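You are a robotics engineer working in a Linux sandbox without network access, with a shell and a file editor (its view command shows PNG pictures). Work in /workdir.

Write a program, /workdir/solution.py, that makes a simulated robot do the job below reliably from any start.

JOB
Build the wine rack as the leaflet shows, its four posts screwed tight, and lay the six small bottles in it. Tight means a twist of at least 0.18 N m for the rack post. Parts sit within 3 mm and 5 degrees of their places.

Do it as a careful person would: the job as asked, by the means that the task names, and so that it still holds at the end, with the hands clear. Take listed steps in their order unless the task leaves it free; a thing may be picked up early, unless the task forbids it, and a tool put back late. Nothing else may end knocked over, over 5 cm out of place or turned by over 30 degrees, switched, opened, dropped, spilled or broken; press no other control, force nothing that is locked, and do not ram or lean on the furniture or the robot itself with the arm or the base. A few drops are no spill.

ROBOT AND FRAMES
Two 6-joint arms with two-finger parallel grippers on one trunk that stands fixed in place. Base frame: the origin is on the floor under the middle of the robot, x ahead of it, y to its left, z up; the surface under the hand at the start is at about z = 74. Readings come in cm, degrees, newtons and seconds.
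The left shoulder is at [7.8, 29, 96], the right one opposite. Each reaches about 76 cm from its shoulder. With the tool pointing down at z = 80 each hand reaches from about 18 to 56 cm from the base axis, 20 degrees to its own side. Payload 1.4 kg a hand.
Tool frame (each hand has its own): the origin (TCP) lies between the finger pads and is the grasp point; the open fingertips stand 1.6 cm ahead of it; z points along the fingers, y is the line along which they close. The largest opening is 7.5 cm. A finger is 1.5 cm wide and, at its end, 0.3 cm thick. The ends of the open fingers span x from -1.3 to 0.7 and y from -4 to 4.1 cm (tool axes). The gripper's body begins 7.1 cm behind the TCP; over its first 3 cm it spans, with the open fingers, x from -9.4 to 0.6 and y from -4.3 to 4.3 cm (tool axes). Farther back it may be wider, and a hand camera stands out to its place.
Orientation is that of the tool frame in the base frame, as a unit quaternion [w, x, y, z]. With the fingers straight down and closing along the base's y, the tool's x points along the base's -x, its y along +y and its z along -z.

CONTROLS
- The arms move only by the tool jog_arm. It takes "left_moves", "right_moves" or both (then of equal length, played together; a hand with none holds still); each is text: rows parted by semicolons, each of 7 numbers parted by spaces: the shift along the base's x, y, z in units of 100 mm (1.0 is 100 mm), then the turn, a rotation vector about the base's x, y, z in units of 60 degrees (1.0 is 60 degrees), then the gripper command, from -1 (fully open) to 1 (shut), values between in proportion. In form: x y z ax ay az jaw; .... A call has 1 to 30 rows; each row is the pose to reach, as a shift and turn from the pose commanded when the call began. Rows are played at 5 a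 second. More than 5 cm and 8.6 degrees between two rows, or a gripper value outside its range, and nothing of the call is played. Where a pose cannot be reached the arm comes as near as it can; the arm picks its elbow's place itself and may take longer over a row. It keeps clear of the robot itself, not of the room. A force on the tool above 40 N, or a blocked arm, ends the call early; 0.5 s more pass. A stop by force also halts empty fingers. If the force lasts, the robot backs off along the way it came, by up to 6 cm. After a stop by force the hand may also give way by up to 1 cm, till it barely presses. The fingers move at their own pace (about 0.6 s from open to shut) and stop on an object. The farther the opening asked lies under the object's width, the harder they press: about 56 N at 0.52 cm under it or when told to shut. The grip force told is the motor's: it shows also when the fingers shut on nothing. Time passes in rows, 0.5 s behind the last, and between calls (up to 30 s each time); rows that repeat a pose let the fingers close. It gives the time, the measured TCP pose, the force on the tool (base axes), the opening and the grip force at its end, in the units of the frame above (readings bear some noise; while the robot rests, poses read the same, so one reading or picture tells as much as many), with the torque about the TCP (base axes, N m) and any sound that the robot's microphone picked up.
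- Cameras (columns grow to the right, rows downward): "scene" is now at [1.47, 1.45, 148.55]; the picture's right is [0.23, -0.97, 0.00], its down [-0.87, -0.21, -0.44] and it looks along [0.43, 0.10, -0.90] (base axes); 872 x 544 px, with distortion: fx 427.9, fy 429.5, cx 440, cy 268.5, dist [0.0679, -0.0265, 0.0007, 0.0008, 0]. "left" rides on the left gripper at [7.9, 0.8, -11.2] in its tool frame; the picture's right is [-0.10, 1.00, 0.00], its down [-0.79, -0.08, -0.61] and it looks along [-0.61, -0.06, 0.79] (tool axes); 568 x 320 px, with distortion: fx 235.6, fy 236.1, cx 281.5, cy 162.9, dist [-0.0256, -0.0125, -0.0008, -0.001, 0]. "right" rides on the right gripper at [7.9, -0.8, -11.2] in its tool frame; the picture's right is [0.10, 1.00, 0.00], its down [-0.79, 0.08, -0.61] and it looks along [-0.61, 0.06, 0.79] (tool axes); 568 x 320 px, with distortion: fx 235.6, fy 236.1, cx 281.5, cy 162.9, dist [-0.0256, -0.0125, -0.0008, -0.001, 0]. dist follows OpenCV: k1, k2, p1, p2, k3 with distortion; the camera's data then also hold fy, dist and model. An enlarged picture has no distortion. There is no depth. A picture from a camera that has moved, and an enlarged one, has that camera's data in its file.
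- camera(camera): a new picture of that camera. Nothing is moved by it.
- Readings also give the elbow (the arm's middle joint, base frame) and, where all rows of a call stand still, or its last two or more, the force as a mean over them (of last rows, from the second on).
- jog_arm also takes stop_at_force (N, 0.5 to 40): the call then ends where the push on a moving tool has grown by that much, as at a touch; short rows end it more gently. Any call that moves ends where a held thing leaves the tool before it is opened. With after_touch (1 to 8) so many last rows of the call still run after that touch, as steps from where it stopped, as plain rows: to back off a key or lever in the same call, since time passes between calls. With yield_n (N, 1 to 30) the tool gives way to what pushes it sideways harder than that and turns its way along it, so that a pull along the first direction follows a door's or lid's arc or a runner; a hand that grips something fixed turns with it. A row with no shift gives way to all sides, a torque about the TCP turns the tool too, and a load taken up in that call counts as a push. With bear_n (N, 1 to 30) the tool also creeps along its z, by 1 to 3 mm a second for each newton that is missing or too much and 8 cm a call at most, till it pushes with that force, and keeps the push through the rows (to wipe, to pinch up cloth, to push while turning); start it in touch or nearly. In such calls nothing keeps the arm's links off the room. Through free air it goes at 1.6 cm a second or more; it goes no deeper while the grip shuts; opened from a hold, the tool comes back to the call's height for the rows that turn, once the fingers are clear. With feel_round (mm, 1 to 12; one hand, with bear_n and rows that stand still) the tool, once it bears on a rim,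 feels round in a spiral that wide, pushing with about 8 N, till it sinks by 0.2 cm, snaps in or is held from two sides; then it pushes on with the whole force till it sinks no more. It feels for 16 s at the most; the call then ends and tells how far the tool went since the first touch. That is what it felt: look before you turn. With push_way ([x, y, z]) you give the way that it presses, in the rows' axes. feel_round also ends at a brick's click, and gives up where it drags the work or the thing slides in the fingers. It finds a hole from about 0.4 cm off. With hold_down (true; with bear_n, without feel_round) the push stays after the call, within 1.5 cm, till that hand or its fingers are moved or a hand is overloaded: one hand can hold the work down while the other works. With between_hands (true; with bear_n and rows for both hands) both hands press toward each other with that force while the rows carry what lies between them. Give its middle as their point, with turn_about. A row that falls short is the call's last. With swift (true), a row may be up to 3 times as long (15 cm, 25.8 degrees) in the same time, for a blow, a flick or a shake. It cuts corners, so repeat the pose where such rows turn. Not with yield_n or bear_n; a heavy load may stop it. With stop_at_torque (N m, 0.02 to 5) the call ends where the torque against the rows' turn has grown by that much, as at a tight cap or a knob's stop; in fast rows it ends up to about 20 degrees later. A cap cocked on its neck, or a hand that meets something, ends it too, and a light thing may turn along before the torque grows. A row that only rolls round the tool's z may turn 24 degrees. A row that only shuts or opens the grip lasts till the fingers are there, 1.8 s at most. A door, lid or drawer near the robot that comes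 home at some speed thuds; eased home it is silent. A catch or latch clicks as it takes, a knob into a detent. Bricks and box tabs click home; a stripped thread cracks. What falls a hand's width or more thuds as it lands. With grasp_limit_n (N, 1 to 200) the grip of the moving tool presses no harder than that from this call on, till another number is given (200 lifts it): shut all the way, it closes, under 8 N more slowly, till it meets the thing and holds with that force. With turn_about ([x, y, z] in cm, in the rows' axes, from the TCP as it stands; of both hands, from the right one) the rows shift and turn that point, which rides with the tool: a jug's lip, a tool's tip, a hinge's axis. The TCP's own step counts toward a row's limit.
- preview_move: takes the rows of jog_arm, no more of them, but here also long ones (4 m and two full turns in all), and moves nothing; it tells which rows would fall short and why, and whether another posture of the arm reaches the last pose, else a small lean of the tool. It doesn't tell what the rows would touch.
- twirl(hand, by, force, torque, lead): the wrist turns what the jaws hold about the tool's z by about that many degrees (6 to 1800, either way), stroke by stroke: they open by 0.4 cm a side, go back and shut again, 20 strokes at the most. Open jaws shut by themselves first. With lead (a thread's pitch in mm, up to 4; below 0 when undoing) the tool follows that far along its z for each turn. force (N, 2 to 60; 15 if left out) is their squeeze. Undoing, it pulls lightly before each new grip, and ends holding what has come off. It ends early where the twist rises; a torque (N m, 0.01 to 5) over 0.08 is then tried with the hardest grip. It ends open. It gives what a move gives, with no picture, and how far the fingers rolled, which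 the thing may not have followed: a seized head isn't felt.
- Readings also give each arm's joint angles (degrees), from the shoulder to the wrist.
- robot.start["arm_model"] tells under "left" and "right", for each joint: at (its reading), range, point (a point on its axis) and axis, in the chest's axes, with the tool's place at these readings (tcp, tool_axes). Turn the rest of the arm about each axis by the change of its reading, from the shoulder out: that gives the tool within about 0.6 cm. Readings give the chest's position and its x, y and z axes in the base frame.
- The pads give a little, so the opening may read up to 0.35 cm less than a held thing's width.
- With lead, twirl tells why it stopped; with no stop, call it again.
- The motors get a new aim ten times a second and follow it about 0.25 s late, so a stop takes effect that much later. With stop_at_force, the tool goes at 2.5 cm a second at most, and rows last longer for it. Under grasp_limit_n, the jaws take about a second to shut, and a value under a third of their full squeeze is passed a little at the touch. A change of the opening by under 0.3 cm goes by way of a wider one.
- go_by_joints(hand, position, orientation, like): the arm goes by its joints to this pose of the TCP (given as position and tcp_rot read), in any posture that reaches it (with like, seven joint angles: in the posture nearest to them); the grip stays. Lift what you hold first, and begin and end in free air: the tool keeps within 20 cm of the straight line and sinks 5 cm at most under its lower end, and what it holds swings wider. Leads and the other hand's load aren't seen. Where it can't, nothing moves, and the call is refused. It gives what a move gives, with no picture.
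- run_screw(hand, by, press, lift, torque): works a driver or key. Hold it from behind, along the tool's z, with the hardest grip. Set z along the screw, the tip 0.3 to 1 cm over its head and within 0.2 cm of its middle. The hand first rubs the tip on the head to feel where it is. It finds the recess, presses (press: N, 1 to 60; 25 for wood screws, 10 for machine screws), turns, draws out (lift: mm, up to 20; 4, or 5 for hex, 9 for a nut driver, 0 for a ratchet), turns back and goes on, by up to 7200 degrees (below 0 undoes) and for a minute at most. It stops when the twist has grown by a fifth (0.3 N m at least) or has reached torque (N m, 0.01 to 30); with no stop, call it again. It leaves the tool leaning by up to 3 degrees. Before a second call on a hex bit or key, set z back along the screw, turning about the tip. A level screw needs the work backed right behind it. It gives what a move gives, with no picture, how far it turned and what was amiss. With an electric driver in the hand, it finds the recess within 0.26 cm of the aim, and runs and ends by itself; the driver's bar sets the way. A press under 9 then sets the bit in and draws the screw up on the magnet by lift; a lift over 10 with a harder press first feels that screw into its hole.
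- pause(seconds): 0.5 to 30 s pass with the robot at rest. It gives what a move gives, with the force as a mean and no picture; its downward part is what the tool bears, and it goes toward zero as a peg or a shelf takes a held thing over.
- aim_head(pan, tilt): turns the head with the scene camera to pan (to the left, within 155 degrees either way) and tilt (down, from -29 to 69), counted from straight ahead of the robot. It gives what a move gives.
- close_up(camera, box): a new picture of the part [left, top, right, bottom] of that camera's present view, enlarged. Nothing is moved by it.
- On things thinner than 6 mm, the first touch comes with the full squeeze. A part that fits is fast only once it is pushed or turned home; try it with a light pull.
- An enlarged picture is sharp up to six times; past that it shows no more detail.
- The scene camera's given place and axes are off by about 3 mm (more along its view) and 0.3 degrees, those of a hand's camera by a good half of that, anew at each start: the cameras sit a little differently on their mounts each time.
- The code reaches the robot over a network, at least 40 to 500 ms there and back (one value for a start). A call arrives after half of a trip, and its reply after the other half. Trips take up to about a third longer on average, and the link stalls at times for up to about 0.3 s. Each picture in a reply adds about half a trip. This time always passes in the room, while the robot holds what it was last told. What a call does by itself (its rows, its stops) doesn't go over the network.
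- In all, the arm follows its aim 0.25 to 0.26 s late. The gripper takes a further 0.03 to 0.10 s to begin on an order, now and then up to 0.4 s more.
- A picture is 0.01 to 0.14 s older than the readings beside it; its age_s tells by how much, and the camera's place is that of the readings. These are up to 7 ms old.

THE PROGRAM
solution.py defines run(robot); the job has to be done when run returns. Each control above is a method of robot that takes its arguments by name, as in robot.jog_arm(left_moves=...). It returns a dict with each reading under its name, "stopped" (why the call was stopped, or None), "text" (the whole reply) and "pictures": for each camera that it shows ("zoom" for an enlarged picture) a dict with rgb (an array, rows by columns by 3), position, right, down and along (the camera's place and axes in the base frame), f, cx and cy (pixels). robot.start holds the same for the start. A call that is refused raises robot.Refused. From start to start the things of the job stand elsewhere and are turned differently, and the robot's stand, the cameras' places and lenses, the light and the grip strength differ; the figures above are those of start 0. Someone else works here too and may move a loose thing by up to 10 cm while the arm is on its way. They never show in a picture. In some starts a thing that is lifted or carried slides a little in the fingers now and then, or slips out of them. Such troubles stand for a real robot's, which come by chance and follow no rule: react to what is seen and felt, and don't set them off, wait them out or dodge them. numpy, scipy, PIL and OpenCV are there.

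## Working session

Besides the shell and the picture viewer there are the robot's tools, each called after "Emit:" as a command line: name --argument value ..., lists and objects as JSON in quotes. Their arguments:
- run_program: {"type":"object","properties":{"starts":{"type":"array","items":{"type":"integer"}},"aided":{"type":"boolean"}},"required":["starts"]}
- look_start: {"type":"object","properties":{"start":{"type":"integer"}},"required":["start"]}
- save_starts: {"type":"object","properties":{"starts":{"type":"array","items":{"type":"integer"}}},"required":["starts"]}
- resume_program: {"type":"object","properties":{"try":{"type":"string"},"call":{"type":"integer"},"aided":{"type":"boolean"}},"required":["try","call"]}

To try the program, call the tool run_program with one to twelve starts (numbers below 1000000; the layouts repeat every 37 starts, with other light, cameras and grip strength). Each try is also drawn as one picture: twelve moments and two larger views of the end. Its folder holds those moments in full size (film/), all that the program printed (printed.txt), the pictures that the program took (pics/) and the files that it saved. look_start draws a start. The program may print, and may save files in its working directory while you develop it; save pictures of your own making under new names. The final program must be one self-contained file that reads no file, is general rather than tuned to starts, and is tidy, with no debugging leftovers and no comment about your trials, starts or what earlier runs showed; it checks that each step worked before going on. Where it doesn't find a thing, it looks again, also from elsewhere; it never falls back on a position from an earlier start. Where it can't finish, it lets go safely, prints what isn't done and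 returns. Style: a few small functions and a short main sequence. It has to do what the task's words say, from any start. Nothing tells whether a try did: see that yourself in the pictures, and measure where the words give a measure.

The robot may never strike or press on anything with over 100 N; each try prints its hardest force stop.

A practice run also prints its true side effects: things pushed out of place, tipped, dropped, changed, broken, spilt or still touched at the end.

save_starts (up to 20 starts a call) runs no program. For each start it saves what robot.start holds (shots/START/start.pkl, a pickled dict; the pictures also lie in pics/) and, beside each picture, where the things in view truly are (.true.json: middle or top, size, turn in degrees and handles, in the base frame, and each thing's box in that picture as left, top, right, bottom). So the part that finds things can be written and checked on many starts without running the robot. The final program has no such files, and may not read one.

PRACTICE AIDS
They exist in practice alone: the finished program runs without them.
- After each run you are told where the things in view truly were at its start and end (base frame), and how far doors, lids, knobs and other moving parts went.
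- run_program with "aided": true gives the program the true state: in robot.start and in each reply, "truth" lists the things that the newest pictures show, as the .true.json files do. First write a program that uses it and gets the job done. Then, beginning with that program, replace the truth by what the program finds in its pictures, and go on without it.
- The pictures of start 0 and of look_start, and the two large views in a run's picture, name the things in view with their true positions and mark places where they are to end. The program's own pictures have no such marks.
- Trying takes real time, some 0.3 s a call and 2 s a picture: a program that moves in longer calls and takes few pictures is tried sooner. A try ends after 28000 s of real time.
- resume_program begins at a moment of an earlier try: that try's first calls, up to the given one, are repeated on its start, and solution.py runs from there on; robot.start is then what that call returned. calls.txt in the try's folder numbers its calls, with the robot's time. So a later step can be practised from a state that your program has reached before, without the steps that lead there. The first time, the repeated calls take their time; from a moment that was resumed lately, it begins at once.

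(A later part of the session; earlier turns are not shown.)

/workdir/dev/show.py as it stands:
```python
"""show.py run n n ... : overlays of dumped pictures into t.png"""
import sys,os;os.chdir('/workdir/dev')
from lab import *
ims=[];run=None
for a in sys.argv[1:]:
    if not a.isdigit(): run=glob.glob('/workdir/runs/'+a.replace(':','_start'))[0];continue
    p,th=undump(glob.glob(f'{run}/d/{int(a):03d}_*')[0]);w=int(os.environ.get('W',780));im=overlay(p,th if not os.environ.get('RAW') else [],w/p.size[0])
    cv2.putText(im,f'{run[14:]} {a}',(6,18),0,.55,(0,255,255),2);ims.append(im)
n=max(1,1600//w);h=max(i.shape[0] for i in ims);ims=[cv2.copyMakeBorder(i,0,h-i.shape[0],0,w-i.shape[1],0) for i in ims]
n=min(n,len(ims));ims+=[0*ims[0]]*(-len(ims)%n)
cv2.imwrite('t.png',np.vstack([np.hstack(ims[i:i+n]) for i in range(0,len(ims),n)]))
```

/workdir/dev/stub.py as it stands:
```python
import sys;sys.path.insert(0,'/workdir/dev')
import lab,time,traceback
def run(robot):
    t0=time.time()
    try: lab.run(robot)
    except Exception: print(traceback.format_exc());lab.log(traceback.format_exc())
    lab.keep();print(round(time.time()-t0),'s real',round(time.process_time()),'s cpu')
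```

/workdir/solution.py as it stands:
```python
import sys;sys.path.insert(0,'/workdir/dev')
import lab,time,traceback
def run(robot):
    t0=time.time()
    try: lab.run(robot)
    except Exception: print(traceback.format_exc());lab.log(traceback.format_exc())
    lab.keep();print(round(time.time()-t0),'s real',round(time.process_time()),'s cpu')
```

```bash
cd /workdir/dev; grep -E " find " ../runs/034_start188/log.txt | cut -c1-100 | sed -n 1,34p | awk '{print $1,$3,$4,$6,$7,$8}' | tr '\n' ';' ; echo; grep LOOKOUT ../runs/034_start188/log.txt | sed -E 's/  +/ /g' | awk '{print $1,$3}' | head -3; W=780 python show.py 034:188 1 216
```

```text
13.6 1 3.4s 0.91', 'leaflet(64,-19,87.5) 1.00',;13.6 5 0.6 [] lacking ['post'];27.8 7 0.6 ['post(26,11,79.8) 0.54'] lacking;34.0 10 0.6 [] lacking ['post'];39.2 12 0.6 [] lacking ['post'];59.0 15 0.6 [] lacking ['post'];64.9 17 0.6 ['post(36,6,75.3) 0.44'] lacking;70.0 20 0.6 [] lacking ['post'];88.0 22 0.6 [] lacking ['post'];100.8 24 0.6 [] lacking ['post'];107.8 26 0.6 [] lacking ['post'];116.9 28 0.6 [] lacking ['post'];134.5 30 0.6 [] lacking ['post'];149.2 32 0.6 ['post(27,6,75.3) 0.11'] lacking;153.6 35 0.6 [] lacking ['post'];158.5 37 0.6 ['post(44,39,75.3) 0.72'] lacking;175.2 40 0.6 ['post(61,6,75.3) 0.59'] lacking;180.7 43 0.6 [] lacking ['post'];186.6 45 0.6 ['post(46,-51,76.1) 0.63'] lacking;205.1 48 0.6 [] lacking ['post'];808.7 216 1.9s 0.84', 'bottle(40,31,84.0) 0.91',;808.7 217 0.6 [] lacking ['post'];821.9 219 0.6 [] lacking ['post'];839.5 221 0.6 [] lacking ['post'];853.8 223 0.6 ['post(24,5,75.3) 0.29'] lacking;857.8 226 0.6 ['post(54,10,75.3) 0.65'] lacking;873.0 229 0.6 ['post(14,-58,75.3) 0.84'] lacking;890.2 232 0.6 [] lacking ['post'];900.5 234 0.6 ['post(37,-30,75.3) 0.76'] lacking;908.9 237 0.6 [] lacking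 ['post'];924.7 239 0.6 ['post(40,5,75.3) 0.75'] lacking;930.2 242 0.6 [] lacking ['post'];948.4 244 0.6 ['post(15,-50,75.3) 0.68'] lacking;968.1 247 0.6 [] lacking ['post'];
70.0 left
88.0 right
100.8 right
```

View /workdir/dev/t.png

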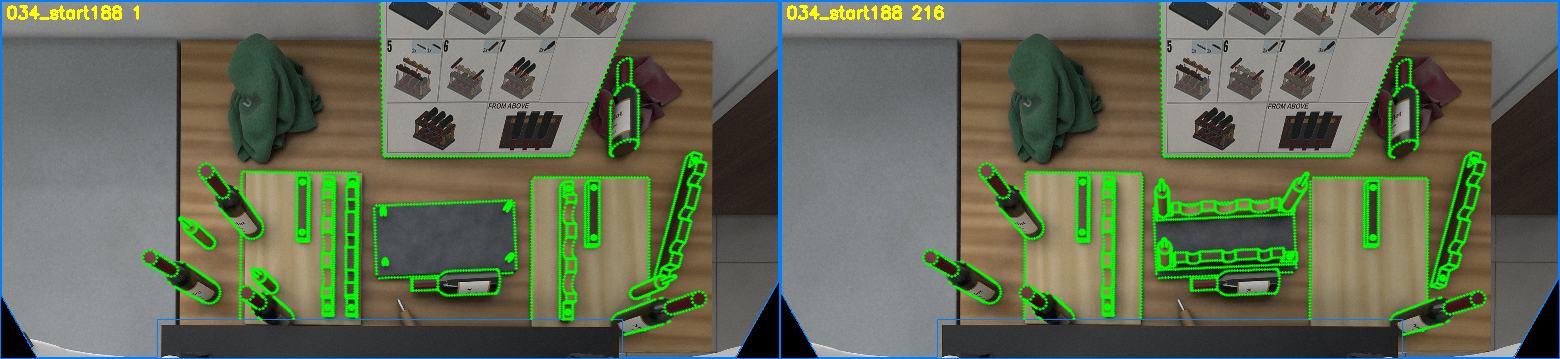

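```bash
cd /workdir; ls -la src dev | head -120; wc src/*.py; cat dev/build.sh
```

```text
dev:
total 18652
drwxr-xr-x 10 agent agent    4096 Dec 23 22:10 .
drwxr-xr-x  8 agent agent    4096 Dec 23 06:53 ..
drwxr-xr-x  2 agent agent    4096 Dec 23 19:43 __pycache__
-rwxr-xr-x  1 agent agent     918 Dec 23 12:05 bot.sh
-rw-r--r--  1 agent agent  196518 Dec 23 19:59 bottles.pkl
-rwxr-xr-x  1 agent agent     214 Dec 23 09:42 build.sh
drwxr-xr-x  2 agent agent    4096 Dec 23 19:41 d
-rw-r--r--  1 agent agent   12181 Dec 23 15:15 e1.py
-rw-r--r--  1 agent agent    1494 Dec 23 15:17 e2.py
-rw-r--r--  1 agent agent    1378 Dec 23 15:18 e3.py
-rw-r--r--  1 agent agent    9609 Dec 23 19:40 e4.py
-rw-r--r--  1 agent agent    1227 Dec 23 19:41 e5.py
-rw-r--r--  1 agent agent    4612 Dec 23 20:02 e6.py
-rw-r--r--  1 agent agent    3802 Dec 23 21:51 e7.py
-rw-r--r--  1 agent agent     555 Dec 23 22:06 e8.py
-rw-r--r--  1 agent agent     220 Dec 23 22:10 e9.py
-rw-r--r--  1 agent agent     224 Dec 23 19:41 ed.py
-rw-r--r--  1 agent agent     908 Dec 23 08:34 ev.py
-rw-r--r--  1 agent agent     827 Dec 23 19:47 ev2.py
-rw-r--r--  1 agent agent    7616 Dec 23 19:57 ev3.npy
-rw-r--r--  1 agent agent    1135 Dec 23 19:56 ev3.py
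-rw-r--r--  1 agent agent    1418 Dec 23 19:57 ev4.py
-rw-r--r--  1 agent agent    1139 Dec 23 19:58 ev5.py
-rw-r--r--  1 agent agent    6680 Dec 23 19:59 ev5finish.npy
-rw-r--r--  1 agent agent    6680 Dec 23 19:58 ev5watch.npy
-rw-r--r--  1 agent agent    1721 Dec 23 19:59 ev6.py
-rw-r--r--  1 agent agent    1385 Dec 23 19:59 ev7.py
-rw-r--r--  1 agent agent    9488 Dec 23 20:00 ev7finish.npy
-rw-r--r--  1 agent agent    9488 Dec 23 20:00 ev7watch.npy
-rw-r--r--  1 agent agent    1878 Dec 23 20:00 ev8.py
-rw-r--r--  1 agent agent    4854 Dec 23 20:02 hooks.py
-rw-r--r--  1 agent agent    2791 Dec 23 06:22 kin.py
-rw-r--r--  1 agent agent    1105 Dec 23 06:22 kin0.py
-rw-r--r--  1 agent agent    5924 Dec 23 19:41 lab.py
-rw-r--r--  1 agent agent  228961 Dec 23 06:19 lay0.png
-rw-r--r--  1 agent agent  229151 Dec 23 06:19 lay1.png
-rw-r--r--  1 agent agent  227131 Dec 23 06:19 lay2.png
-rw-r--r--  1 agent agent    2088 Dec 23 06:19 layouts.py
-rw-r--r--  1 agent agent  146465 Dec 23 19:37 lead1.pkl
-rw-r--r--  1 agent agent  103727 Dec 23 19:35 lead2.pkl
-rw-r--r--  1 agent agent 6609866 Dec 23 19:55 leafims.pkl
-rwxr-xr-x  1 agent agent     283 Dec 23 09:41 lg.sh
-rw-r--r--  1 agent agent       5 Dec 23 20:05 limit.txt
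-rw-r--r--  1 agent agent   28279 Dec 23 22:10 log.txt
-rw-r--r--  1 agent agent  320878 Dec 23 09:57 looks.pkl
-rw-r--r--  1 agent agent 2948406 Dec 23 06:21 m0.png
-rw-r--r--  1 agent agent 3671674 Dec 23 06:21 m1.png
-rw-r--r--  1 agent agent    1820 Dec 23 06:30 meas.py
-rw-r--r--  1 agent agent     883 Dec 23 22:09 o1.txt
-rw-r--r--  1 agent agent     563 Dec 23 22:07 o2.txt
-rw-r--r--  1 agent agent   81573 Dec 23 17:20 pecks.pkl
-rw-r--r--  1 agent agent   44994 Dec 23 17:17 prev.pkl
-rw-r--r--  1 agent agent     743 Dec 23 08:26 show.py
drwxr-xr-x  2 agent agent    4096 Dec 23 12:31 src_022
drwxr-xr-x  2 agent agent    4096 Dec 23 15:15 src_025
drwxr-xr-x  2 agent agent    4096 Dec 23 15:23 src_027
drwxr-xr-x  2 agent agent    4096 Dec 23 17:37 src_029
drwxr-xr-x  2 agent agent    4096 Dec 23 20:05 src_033
drwxr-xr-x  2 agent agent    4096 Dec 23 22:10 src_034
-rw-r--r--  1 agent agent     302 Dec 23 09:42 stub.py
-rwxr-xr-x  1 agent agent     709 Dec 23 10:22 sum.sh
-rw-r--r--  1 agent agent     495 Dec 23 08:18 sv.py
-rw-r--r--  1 agent agent  980984 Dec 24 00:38 t.png
-rw-r--r--  1 agent agent 1289585 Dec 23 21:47 t1.png
-rw-r--r--  1 agent agent    1301 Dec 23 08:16 t1.py
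-rw-r--r--  1 agent agent     608 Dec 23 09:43 t10.py
-rw-r--r--  1 agent agent     897 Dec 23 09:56 t11.py
-rw-r--r--  1 agent agent    1418 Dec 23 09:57 t12.py
-rw-r--r--  1 agent agent    2473 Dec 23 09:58 t13.py
-rw-r--r--  1 agent agent    1375 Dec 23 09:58 t14.py
-rw-r--r--  1 agent agent     618 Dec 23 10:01 t15.py
-rw-r--r--  1 agent agent     896 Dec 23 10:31 t16.py
-rw-r--r--  1 agent agent    1315 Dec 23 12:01 t17.py
-rw-r--r--  1 agent agent    1467 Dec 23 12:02 t18.py
-rw-r--r--  1 agent agent     491 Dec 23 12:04 t19.py
-rw-r--r--  1 agent agent  831317 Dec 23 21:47 t2.png
-rw-r--r--  1 agent agent     810 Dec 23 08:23 t2.py
-rw-r--r--  1 agent agent     631 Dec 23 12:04 t20.py
-rw-r--r--  1 agent agent     653 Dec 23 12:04 t21.py
-rw-r--r--  1 agent agent     946 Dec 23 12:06 t22.py
-rw-r--r--  1 agent agent    1031 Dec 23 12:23 t23.py
-rw-r--r--  1 agent agent    1980 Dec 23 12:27 t24.py
-rw-r--r--  1 agent agent     585 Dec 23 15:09 t25.py
-rw-r--r--  1 agent agent     905 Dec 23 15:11 t26.py
-rw-r--r--  1 agent agent    1208 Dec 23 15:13 t27.py
-rw-r--r--  1 agent agent     723 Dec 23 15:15 t28.py
-rw-r--r--  1 agent agent     729 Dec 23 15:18 t29.py
-rw-r--r--  1 agent agent  628290 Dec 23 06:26 t3.png
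-rw-r--r--  1 agent agent     841 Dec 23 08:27 t3.py
-rw-r--r--  1 agent agent     385 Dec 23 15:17 t30.py
-rw-r--r--  1 agent agent    1212 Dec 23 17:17 t31.py
-rw-r--r--  1 agent agent     795 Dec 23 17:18 t32.py
-rw-r--r--  1 agent agent     446 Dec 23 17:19 t33.py
-rw-r--r--  1 agent agent     596 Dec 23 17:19 t34.py
-rw-r--r--  1 agent agent    1473 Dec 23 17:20 t35.py
-rw-r--r--  1 agent agent    1136 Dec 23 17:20 t36.py
-rw-r--r--  1 agent agent    1010 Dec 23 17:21 t37.py
-rw-r--r--  1 agent agent     157 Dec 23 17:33 t38.py
-rw-r--r--  1 agent agent     944 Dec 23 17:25 t39.py
-rw-r--r--  1 agent agent    1195 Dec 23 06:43 t4.py
-rw-r--r--  1 agent agent    1351 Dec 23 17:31 t40.py
-rw-r--r--  1 agent agent    1019 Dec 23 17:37 t41.py
-rw-r--r--  1 agent agent     679 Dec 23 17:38 t42.py
-rw-r--r--  1 agent agent    1109 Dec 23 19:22 t43.py
-rw-r--r--  1 agent agent    1638 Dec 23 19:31 t44.py
-rw-r--r--  1 agent agent     723 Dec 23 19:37 t45.py
-rw-r--r--  1 agent agent     670 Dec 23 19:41 t46.py
-rw-r--r--  1 agent agent     920 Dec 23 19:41 t47.py
-rw-r--r--  1 agent agent     892 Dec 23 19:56 t48.py
-rw-r--r--  1 agent agent     562 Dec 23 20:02 t49.py
-rw-r--r--  1 agent agent    1416 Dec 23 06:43 t5.py
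-rw-r--r--  1 agent agent    1529 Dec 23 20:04 t50.py
-rw-r--r--  1 agent agent     947 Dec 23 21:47 t51.py
-rw-r--r--  1 agent agent    1013 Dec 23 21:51 t52.py
-rw-r--r--  1 agent agent    1999 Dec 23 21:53 t53.py
-rw-r--r--  1 agent agent    1091 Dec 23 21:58 t54.py
-rw-r--r--  1 agent agent     859 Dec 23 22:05 t55.py
   129    691   4784 src/a_geometry.py
   210   1395  10624 src/b_shapes.py
   216   1516  11536 src/c_vision.py
   185   1329   9552 src/d_find.py
   270   1547  12345 src/e_arm.py
   301   1721  13982 src/f_cell.py
   207   1700  11930 src/g_plan.py
   399   2160  17942 src/h_handle.py
    87    576   4293 src/i_base.py
   128    592   5051 src/j_job.py
  2132  13227 102039 total
#!/bin/bash
# build.sh final -> self-contained solution.py ; build.sh dev -> logging stub
cd /workdir
if [ "$1" = dev ]; then cp dev/stub.py solution.py; else cat src/[a-z]_*.py > solution.py; fi
wc -l solution.py
```

```bash
cd /workdir; cat src/d_find.py src/f_cell.py
```

```text
# ---------------------------------------------------------------- finding things

def level(P, flats):
    """Height of the surface under each point: the table, a board or the base."""
    z = np.full(P.shape[:-1], TABLE)
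    for flat in flats:
        over = (np.abs(apply(inv(flat.T), P)[..., :2]) < flat.kind.size[:2] / 2).all(-1)
        z[over] = TABLE + (SLAB if flat.kind is BASE else flat.kind.size[2])
    return z


def table_middle(things, otherwise):
    """The y between the two boards, which lie left and right on the table."""
    ys = [t.middle[1] for t in things if t.kind is BOARD]
    return np.mean(ys) if len(ys) == 2 and 58 < abs(ys[0] - ys[1]) < 70 else otherwise


def facing(kind, T, eye):
    """Round things are turned about their axis so that their x points toward the eye."""
    return T @ turn('z', heading(((eye - T[..., :3, 3])[..., None, :] @ T[..., :3, :3])[..., 0, :])) if kind.round else T


def put_down(kind, rest, x, y, yaw, flats):
    """The pose that a thing takes there; one that lies across a board's edge is tilted."""
    T = shift(x, y, TABLE) @ turn('z', yaw)
    if kind not in LOOSE:
        return T @ rest
    if kind.round and rest[2, 2] > 0.9:
        return shift(z=level(ring(T[:3, 3], 0.35 * kind.size[0], 8)[0], flats).max() - TABLE) @ T @ rest
    centres, radii = apply(rest, kind.balls[:, :3]), kind.balls[:, 3]
    lowest, weight = centres[:, 2] - radii, np.average(centres[:, 0], weights=radii ** 3)
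    slopes = np.linspace(-0.15, 0.15, 31)
    lifts = (level(apply(T, centres), flats) - TABLE - lowest + lowest.min() - slopes[:, None] * centres[:, 0]).max(1)
    best = np.argmin(lifts + slopes * weight + 0.3 * np.abs(slopes))
    return T @ shift(z=lifts[best]) @ turn('y', -np.degrees(slopes[best])) @ rest


def paint_share(picture, kind, T):
    return np.prod([0.15 + 0.85 * picture.painted(colour, picture.pixels(P, T)) for colour, P in kind.paint.items()], 0)


def seeds(picture, P, D, n):
    """Rows of x, y and yaw that lay some level edge point (P, D) of a thing on some edge of the picture."""
    edge, angle = picture.edge_map
    v, u = RNG.choice(np.argwhere(edge & (picture.hidden == 0)), n).T
    k = RNG.choice(np.flatnonzero(np.abs(D[:, 2]) < 0.2), n)
    here, there = (picture.places(np.c_[u - d * np.sin(angle[v, u]), v + d * np.cos(angle[v, u])], TABLE + 0.4 + P[k, 2:]) for d in (0, 1))
    yaw = heading(there - here) - heading(D[k]) + RNG.choice((0, 180), n)
    return np.c_[here[:, :2] - (turn('z', yaw)[:, :2, :3] @ P[k, :, None])[..., 0], yaw]


def guesses(picture, kind, rest, keep):
    """The likeliest x, y and yaw for a thing that rests in this way."""
    standing = kind.round and rest[2, 2] > 0.9
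    P, D = Thing(kind, rest).edges(np.array([50.0, 0, 70]) if standing else np.array([-30.0 * (kind is LEAFLET), 0, 150]))
    scale, turning = picture.f / (picture.eye[2] - TABLE), 0 if standing else 115 / kind.size.max()

    def rate(X, count, width):
        T = facing(kind, shift(X[:, 0], X[:, 1], TABLE + 0.4) @ turn('z', X[:, 2]) @ rest, picture.eye)
        paint, some = paint_share(picture, kind, T), RNG.permutation(len(P))[:count]
        ok = paint > 0.35
        u = picture.pixels(P[some], T[ok])
        way = picture.pixels(P[some] + 0.1 * D[some], T[ok]) - u
        paint[ok] = picture.match(u, way[..., ::-1] * [-1, 1], width * scale) * paint[ok] ** 0.5
        return paint * ok

    if standing:
        X = picture.places(RNG.uniform(0, picture.size, (40000, 2)), TABLE)
    else:
        X = seeds(picture, apply(rest, P), D @ rest[:3, :3].T, 50000)
    X = X[(X[:, 0] > 12 + kind.size[1] / 2) & (X[:, 0] < 82) & (np.abs(X[:, 1]) < 76 - kind.size[1] / 2)]
    for cells, count, width in ((200, 24, 0.6), (60, 50, 0.4), (30, 80, 0.25), (20, 110, 0.2), (keep, 150, 0.15)):
        scores = np.concatenate([rate(part, count, width) for part in np.array_split(X, 1 + len(X) // 3000)])
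        X = X[np.argsort(-scores)[:20 * cells]]
        best = X[np.sort(np.unique(np.floor(X[:, :2] / 3) @ [1, 100], return_index=True)[1])[:cells]]
        X = np.repeat(best, 30, 0)
        X += RNG.normal(size=X.shape) * [width, width, width * turning] * (np.arange(len(X))[:, None] % 30) / 18
    return best


def sliding(cm, deg):
    """Covariance for a thing that may have slid on its surface."""
    return spread([cm, cm, 0.001], [0.005, 0.005, deg])


def leeway(thing, cm):
    """Covariance for a resting thing whose place is known to about so many cm."""
    if thing.kind.round and thing.T[2, 2] > 0.9:
        return spread([cm, cm, 0.1], [0.1, 0.1, 0.01])
    return spread([cm, cm, 0.1], [0.7, 0.7, 80 * cm / thing.kind.size.max()])


def refine(picture, thing, others, cov, reaches=(4, 3, 2, 1.5, 1.2)):
    """Fits one thing to a picture. Gives the share of its edges that are found, and the share that show."""
    adjust([picture], [thing], others, [([thing], thing.middle, cov)], reaches)
    found, count = support([picture], [thing], others)
    return found, count / max(1, len(thing.edges(picture.eye)[0]))


def overlaps(thing, others):
    if thing.kind is BOARD:
        return any(t.kind is BOARD and norm(t.middle - thing.middle) < 25 for t in others)
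    centres, radii = thing.balls
    return any((t.dist(centres, 3) < 0.5 * radii - 0.3).mean() > 0.08 for t in others if t.kind is not BOARD)


def on_the_table(thing, known):
    """Whether the thing is where the table is; a bottle may have rolled on to what stands beside it."""
    centres, radii = thing.balls if thing.kind in LOOSE else (thing.middle[None], 0)
    in_trunk = (centres[:, 0] - radii < TRUNK_FRONT - 1) & (np.abs(centres[:, 1]) < TRUNK_HALF)
    rolls = thing.kind.round and thing.T[2, 2] < 0.5
    return not in_trunk.any() and (rolls or abs(thing.middle[1] - table_middle(known, thing.middle[1])) < TABLE_HALF)


def gone(picture, thing, others):
    """Whether the picture shows the thing's place well, and the thing is not there."""
    if picture.f < 5 * norm(thing.middle - picture.eye):
        return False
    trial = Thing(thing.kind, thing.T)
    found, shown = refine(picture, trial, [t for t in others if t is not thing], spread(0.3, [0.5, 0.5, 2]))
    return shown > 0.6 and found < 0.42


def find(picture, known, kinds, strict=0.84):
    """The things of these kinds that show in the picture and are not yet known.

    The wood's grain can look like a small thing, so that has to show about the share strict of its edges, a larger one less."""
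    def lower(thing):
        level_pose = thing.T @ inv(rests[thing])
        (x, y), yaw, u = level_pose[:2, 3], heading(level_pose[:3, 0]), picture.pixels(thing.middle[None])
        for _ in range(3 * (thing.kind is not LEAFLET)):
            thing.T = put_down(thing.kind, rests[thing], x, y, yaw, [t for t in known if t.kind in (BOARD, BASE) and t is not thing])
            x, y = picture.places(u, thing.middle[2])[0, :2] - thing.middle[:2] + [x, y]

    def merit(thing):
        if overlaps(thing, known) or not on_the_table(thing, known):
            return 0
        found, shown = refine(picture, thing, known, spread(0.4, 2 if thing.kind is LEAFLET else [0.3, 0.3, 2]))
        allowance = {BOTTLE: 0.22, TIE: 0, POST: 0.15 * (thing.middle[2] > TABLE + 4)}.get(thing.kind, 0.14)
        if thing.kind in LOOSE and found < strict - allowance:
            return 0
        return (0.3 + (found - 0.3) * min(1, 1.3 * shown)) * paint_share(picture, thing.kind, thing.T) ** 0.5

    def cover(thing):
        if thing.kind is LEAFLET and kind is not BOTTLE:
            picture.hide(apply(thing.T, grid((-15, 15), (-21, 21), 0)))
        elif thing.kind in LOOSE:
            picture.hide_balls(*thing.balls)

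    hidden, known, count = picture.hidden, list(known), len(known)
    for kind in [kind for kind in kinds for _ in range(2)]:
        picture.hidden = hidden.copy()
        for thing in known:
            cover(thing)
        lacking = kind.count - sum(t.kind is kind for t in known)
        rests = {Thing(kind, shift(x, y, TABLE + 0.4) @ turn('z', yaw) @ rest): rest
                 for rest in kind.rests * bool(lacking) for x, y, yaw in guesses(picture, kind, rest, 2 * lacking + 2)}
        for thing in rests:
            lower(thing)
        merits = {thing: merit(thing) for thing in rests}
        while lacking and merits and max(merits.values()) > (0.5 if kind in LOOSE else 0.4):
            best = max(merits, key=merits.get)
            before, merits[best] = merits[best], merit(best)
            if merits[best] >= before - 0.03:
                del merits[best]
                lower(best)
                known.append(best)
                cover(best)
                lacking -= 1
    picture.hidden = hidden
    return known[count:]


def leaning_posts(picture, known):
    """Posts that seem to have toppled against the leaflet, the likeliest first."""
    cov, merits = spread([1.5, 1.5, 0.1], [12, 12, 0.1]), {}
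    for leaflet in (t for t in known if t.kind is LEAFLET):
        for foot in apply(leaflet.T, grid(-LEAFLET.size[0] / 2, np.linspace(-20, 20, 14), 0)):
            post = Thing(POST, shift(*foot) @ turn('z', heading(leaflet.T[:3, 0])) @ shift(-4, 0, 0.9) @ turn('y', 45))
            post.T = search([picture], [post], known, post.T[:3, 3], cov, 1200) @ post.T
            found, shown = refine(picture, post, known, cov)
            merits[post] = found * (shown > 0.5) * paint_share(picture, POST, post.T) ** 0.5
    return sorted((post for post in merits if merits[post] > 0.5), key=merits.get, reverse=True)


# ---------------------------------------------------------------- the cell: what is where, looking at it, and moving through it

FEW = 25


def block(name, size, T):
    return Thing(Kind(name, size, [Slab(size, 0.05)]), T)


class Cell:
    """things holds all that has been found; those that are built in are also in rack, and posts not yet tight also in slack.

    misses holds the arm and the tool's pose of each grasp that has failed."""

    def __init__(self, robot):
        self.link = Link(robot)
        self.arms = [Arm(self.link, name) for name in SIDE]
        self.things, self.rack, self.slack, self.misses = [], [], [], []
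        self.wary, self.drags, self.slides = True, 0, 0
        self.fixed = [block('trunk', (40, 2 * TRUNK_HALF + 2, 30), shift(TRUNK_FRONT - 20, 0, TRUNK_TOP - 30)), block('neck', (16, 16, 70), shift(0, 0, 86))]
        self.fixed += [block('shoulder', (13, 13, 14), shift(6, y, 86)) for y in (-30, 30)]
        self.head, self.head_fix, self.lens = None, np.eye(4), robot.start['pictures']['scene']['dist']

    def all(self, *kinds):
        return [t for t in self.things if t.kind in kinds]

    def loose(self, kinds=LOOSE):
        return [t for t in self.all(*kinds) if t not in self.rack and all(t is not arm.held for arm in self.arms)]

    @property
    def base(self):
        return self.rack[0]

    def release(self, thing):
        """Counts the thing as loose again."""
        self.rack, self.slack = ([t for t in things if t is not thing] for things in (self.rack, self.slack))

    # -------- looking

    def head_boxes(self, points):
        u = (self.head.pixels(points) - self.head.centre) / self.head.f
        r2 = (u ** 2).sum(1, keepdims=True).clip(0, 1.5)
        u = u * (1 + self.lens[0] * r2 + self.lens[1] * r2 ** 2) * self.head.f + self.head.centre
        return u.min(0), u.max(0)

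    def head_picture(self, low, high):
        """An enlarged picture from the head that holds this box of its view, with the arms masked."""
        picture = self.link.picture('scene', framing(low, high, HEAD_VIEW, 0.22))
        picture.T = self.head_fix @ picture.T
        picture.hide_trunk()
        for arm in self.arms:
            picture.hide_balls(*arm.balls(arm.q, arm.width))
        return picture

    def close_up(self, things, margin=12):
        low, high = self.head_boxes(np.vstack([t.balls[0] for t in things]))
        return self.head_picture(low - margin, high + margin)

    def overview(self):
        """The whole table from the head, with both arms out of the way."""
        for arm in self.arms:
            self.park(arm)
        low, high = np.clip(self.head_boxes(grid((12, 84), (-78, 78), TABLE)), 0, HEAD_VIEW)
        size = HEAD_VIEW * (high[0] - low[0] + 24) / 3 / HEAD_VIEW[0]
        corners = grid(np.linspace(low[0], high[0] - size[0], 3), (high[1] - size[1], high[1] - 2 * size[1] + 10))
        return mosaic([self.head_picture(corner, corner + size) for corner in corners])

    def look(self, arm, again=True):
        """Takes a picture with the hand's camera and learns from the things in it where the hand truly is."""
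        picture, T = arm.picture((0, 0, *HAND_VIEW)), arm.T
        riders = {rider: inv(T) @ rider.T for rider in (picture, arm.held) if rider}
        landmarks = [t for t in self.things if t is not arm.held and t.dist(T[:3, 3], 40) < 40]
        doubt, fits = arm.pose_doubt()[1], []

        def ride(tool):
            for rider, mount in riders.items():
                rider.T = tool @ mount

        for cov in (1.5 * doubt, 3 * doubt + spread(0.8, 1.2), 3 * doubt + spread(0.8, 1.2)):
            ride(inv(search([picture], landmarks, self.things, T[:3, 3], cov)) @ T)
            after = adjust([picture], landmarks, self.things, [(riders, T[:3, 3], cov)])[1]
            found, count = support([picture], landmarks, self.things)
            fits.append((found - 20 / max(1, count), picture.T @ inv(riders[picture]), after))
            ride(T)
            if fits[-1][0] > 0.68:
                break
        share, seen, after = max(fits, key=lambda fit: fit[0])
        if share > 0.5:
            arm.learn(seen, after)
            ride(seen)
            arm.carry()
        elif again:
            self.link('pause', seconds=1.5)
            arm.carry()
            return self.look(arm, False)
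        return picture, share > 0.5

    def track(self, pictures, things, cov, centre=None):
        """Fits things, as one body, to pictures. Gives the share of their edges that are found, and how many show."""
        centre, before = things[0].middle if centre is None else centre, [t.T for t in things]
        motion = search(pictures, things, self.things, centre, cov)
        for thing in things:
            thing.T = motion @ thing.T
        adjust(pictures, things, self.things, [(things, centre, cov)])
        share, count = support(pictures, things, self.things)
        if share < 0.5 or count < FEW:
            for thing, T in zip(things, before):
                thing.T = T
        return share, count

    # -------- moving

    def gaps(self, centres, radii, skip=()):
        """For the table and each obstacle, how far each set of balls keeps from it."""
        low, high = centres.reshape(-1, 3).min(0) - 9, centres.reshape(-1, 3).max(0) + 9
        gaps = {None: (centres[..., 2] - TABLE - radii).min(-1)}
        for thing in self.fixed + self.things:
            reach = np.abs(thing.T[:3, :3]) @ thing.kind.size / 2
            if thing not in skip and (thing.middle + reach > low).all() and (thing.middle - reach < high).all():
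                gaps[thing] = (thing.dist(centres, 9.0) - radii).min(-1)
        return gaps

    def clearance(self, arm, q):
        return np.min(list(self.gaps(*arm.balls(q, loaded=True), [arm.held]).values()), 0)

    def route(self, arm, goal):
        """Joint angles to pass through to the goal, clear of everything."""
        ends = np.array([arm.q, goal])
        tight = self.clearance(arm, ends)
        weight = np.array([1, 1, 0.8, 0.5, 0.45, 0.3])

        def free(a, b):
            q = np.linspace(a, b, 2 + int(np.abs((b - a) * weight).sum() / 2))
            need = np.minimum(2.2, (tight - 0.3 + 0.05 * np.abs((q[:, None] - ends) * weight).sum(-1)).min(1))
            return (self.clearance(arm, q) > need).all()

        def grow(tree, target):
            near = min(tree, key=lambda path: norm((path[-1] - target) * weight))
            q = near[-1] + (target - near[-1]) * min(1, 20 / norm((target - near[-1]) * weight))
            if free(near[-1], q):
                tree.append(near + [q])
                return tree[-1]

        if free(*ends):
            return [goal]
        trees = [[ends[0]]], [[goal]]
        for k in range(1200):
            target = ends[0] + RNG.uniform() * (goal - ends[0]) + RNG.normal(size=6) * RNG.uniform(5, 20 + k / 10) - [0, 8, 4, 0, 0, 0]
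            new = grow(trees[k % 2], np.clip(target, LOWEST + 6, HIGHEST - 6))
            if new:
                other = min(trees[1 - k % 2], key=lambda path: norm((path[-1] - new[-1]) * weight))
                if free(new[-1], other[-1]):
                    path = (new + other[::-1])[::1 - 2 * (k % 2)]
                    break
        else:
            raise Trouble(f'no free way for the {arm.name} arm')
        for _ in range(25):
            i, j = np.sort(RNG.integers(len(path) - 1, size=2))
            a, b = (path[k] + RNG.uniform() * (path[k + 1] - path[k]) for k in (i, j))
            if i < j and free(a, b):
                path[i + 1:j + 1] = [a, b]
        return path[1:]

    def travel(self, arm, goal):
        for other in self.arms:
            if other is not arm and np.abs(goal - PARK).max() > 1:
                self.park(other)
        if arm.astray:
            arm.resync()
        path = self.route(arm, goal)
        arm.forget_posture(norm(goal - arm.q))
        arm.follow(path, rest=4)
        if arm.astray or np.abs(goal - arm.q).max() > 5:
            arm.resync()
        if np.abs(goal - arm.q).max() > 2.5:
            arm.follow([goal], rest=3)

    def park(self, arm):
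        if not arm.parked:
            self.travel(arm, PARK)


# ---------------------------------------------------------------- taking stock

ALL_KINDS = (BASE, LEAFLET, BOARD, *LOOSE)
LOOKOUTS = ((30, 8, 82, 82, 90, 45), (-25, 20, 70, 80, 100, -65), (5, 38, 46, 82, 80, -105))
SPOTS = grid(np.arange(14, 80, 3), np.arange(-75, 76, 3), TABLE + 2)


def lacking(cell):
    return [kind for kind in ALL_KINDS if len(cell.all(kind)) < kind.count]


def weed(cell, picture, built=()):
    """Forgets the loose things, and these built ones, that are not where the picture should show them. Gives them."""
    lost = [t for t in (*cell.loose(), *cell.slack, *built) if gone(picture, t, cell.things)]
    for thing in lost:
        cell.release(thing)
        cell.things.remove(thing)
    return lost


def follow_leads(cell, view, hints, arm=None):
    """Takes in the lacking things that seem to show in a view of the head or of this arm, if an enlarged picture bears them out."""
    leads = [t for t in hints if view.shows(view.pixels(t.middle[None]))] + find(view, cell.things, lacking(cell), 0.6)
    for lead in leads + (leaning_posts(view, cell.things)[:2] if POST in lacking(cell) else []):
        if lead.kind in lacking(cell) and not overlaps(lead, cell.loose()):
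            outline = apply(lead.T, lead.edges(view.eye)[0])
            low, high = (view.pixels(outline).min(0), view.pixels(outline).max(0)) if arm else cell.head_boxes(outline)
            picture = arm.picture(framing(low - 15, high + 15, HAND_VIEW, 0.3)) if arm else cell.head_picture(low - 15, high + 15)
            trial = Thing(lead.kind, lead.T)
            share, count = cell.track([picture], [trial], leeway(trial, 0.4))
            if share > (0.58 if lead.kind is BOTTLE else 0.68) and count > max(FEW, 0.4 * len(outline)):
                cell.things.append(trial)


def in_sight(cell, eye, points):
    return ~np.any([t.hides(points, eye, 0) for t in cell.fixed[:1] + cell.things], 0)


def next_lookout(cell, interest, tries=500):
    """The arm and its joint angles, high above all things, from which its camera sees the spots of most interest; and those spots."""
    options = []
    for arm in cell.arms:
        tools = shift(*RNG.uniform((15, -70, 98), (65, 70, 106), (tries, 3)).T) @ turn('z', RNG.uniform(0, 360, tries))
        tools = tools @ turn('y', RNG.uniform(155, 205, tries))
        q, margin = arm.reach(tools)
        centres, radii = arm.balls(q)
        ok = (margin > 8) & ((centres[..., 2] - radii).min(1) > TABLE + 21) & (cell.clearance(arm, q) > 2.8)
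        for joints, camera in zip(q[ok], tools[ok] @ HAND_CAMERA):
            up, aside, ahead = apply(inv(camera), SPOTS).T
            seen = (np.abs(aside) < 0.9 * ahead) & (np.abs(up - 0.22 * ahead) < 0.3 * ahead) & (np.hypot(aside, ahead) < 46)
            seen[seen] = in_sight(cell, camera[:3, 3], SPOTS[seen])
            options.append((arm, joints, seen))
    return max(options, key=lambda option: interest[option[2]].sum())


def look_from(cell, arm, joints, hints=()):
    with contextlib.suppress(Trouble):
        cell.travel(arm, np.array(joints, float))
    picture, placed = cell.look(arm)
    if placed:
        weed(cell, picture)
    follow_leads(cell, picture, hints, arm)


def look_around(cell, view, hints=()):
    """Looks with the hands' cameras for the things that are lacking, above all where the head's view is blocked."""
    blind = ~(view.shows(view.pixels(SPOTS)) & in_sight(cell, view.eye, SPOTS))
    interest = 0.1 + ndimage.maximum_filter(blind.reshape(len(np.unique(SPOTS[:, 0])), -1), 3).ravel()
    interest *= np.abs(SPOTS[:, 1] - table_middle(cell.things, 0)) < TABLE_HALF
    for _ in range(12):
        if lacking(cell):
            arm, joints, seen = next_lookout(cell, interest)
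            interest[seen] *= 0.2
            look_from(cell, arm, joints, hints)


def get_ready(cell):
    """Clears the head's view, finds everything, and learns how the cameras and the joints err."""
    for arm in cell.arms:
        arm.resync()
        arm.push([arm.aim + [0, -12, 0, -8, 0, 0], np.r_[PARK[0], -12, 100, 70, PARK[4:]], PARK], 4)
    cell.link('aim_head', pan=0, tilt=60)
    cell.head = cell.link.picture('scene', (0, 0, *HEAD_VIEW))
    view = cell.overview()
    cell.things = find(view, [], ALL_KINDS)
    parts, given = cell.all(BASE, *LOOSE), view.T
    adjust([view], parts, cell.things, [([view], view.eye, spread([0.02, 0.02, 0.4], [0.3, 0.3, 0.01]))]
           + [([t], t.middle, sliding(1, 2)) for t in parts], (3, 2, 1.5, 1.2))
    for thing in cell.all(BOARD, LEAFLET):
        cell.track([view], [thing], sliding(3 if thing.kind is BOARD else 1.2, 1))
    cell.head_fix = view.T @ inv(given)
    cell.head.T = cell.head_fix @ cell.head.T
    follow_leads(cell, view, [])
    for arm, joints in itertools.product(cell.arms, LOOKOUTS):
        look_from(cell, arm, joints)
    look_around(cell, view)
    if not cell.all(BASE):
        raise Trouble('the base was not found')
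    cell.rack = cell.all(BASE)


def survey(cell, trusting):
    """Finds out anew where everything is. If trusting, what the head does not see well is taken to be where it was."""
    view = cell.overview()
    if not any(cell.track([view], cell.rack, sliding(cm, 3 * cm))[0] > 0.6 for cm in (0.5, 2, 5, 5, 8, 8)):
        raise Trouble('the rack was not found')
    for board in cell.all(BOARD):
        cell.track([view], [board], sliding(0.4, 1))
    weed(cell, view)
    before = cell.loose()
    cell.things = [t for t in cell.things if t not in before]
    cell.things += find(view, cell.things, lacking(cell))
    for thing in before * trusting:
        if thing.kind in lacking(cell) and not overlaps(thing, cell.loose()):
            cell.things.append(thing)
    follow_leads(cell, view, before)
    look_around(cell, view, before)
```

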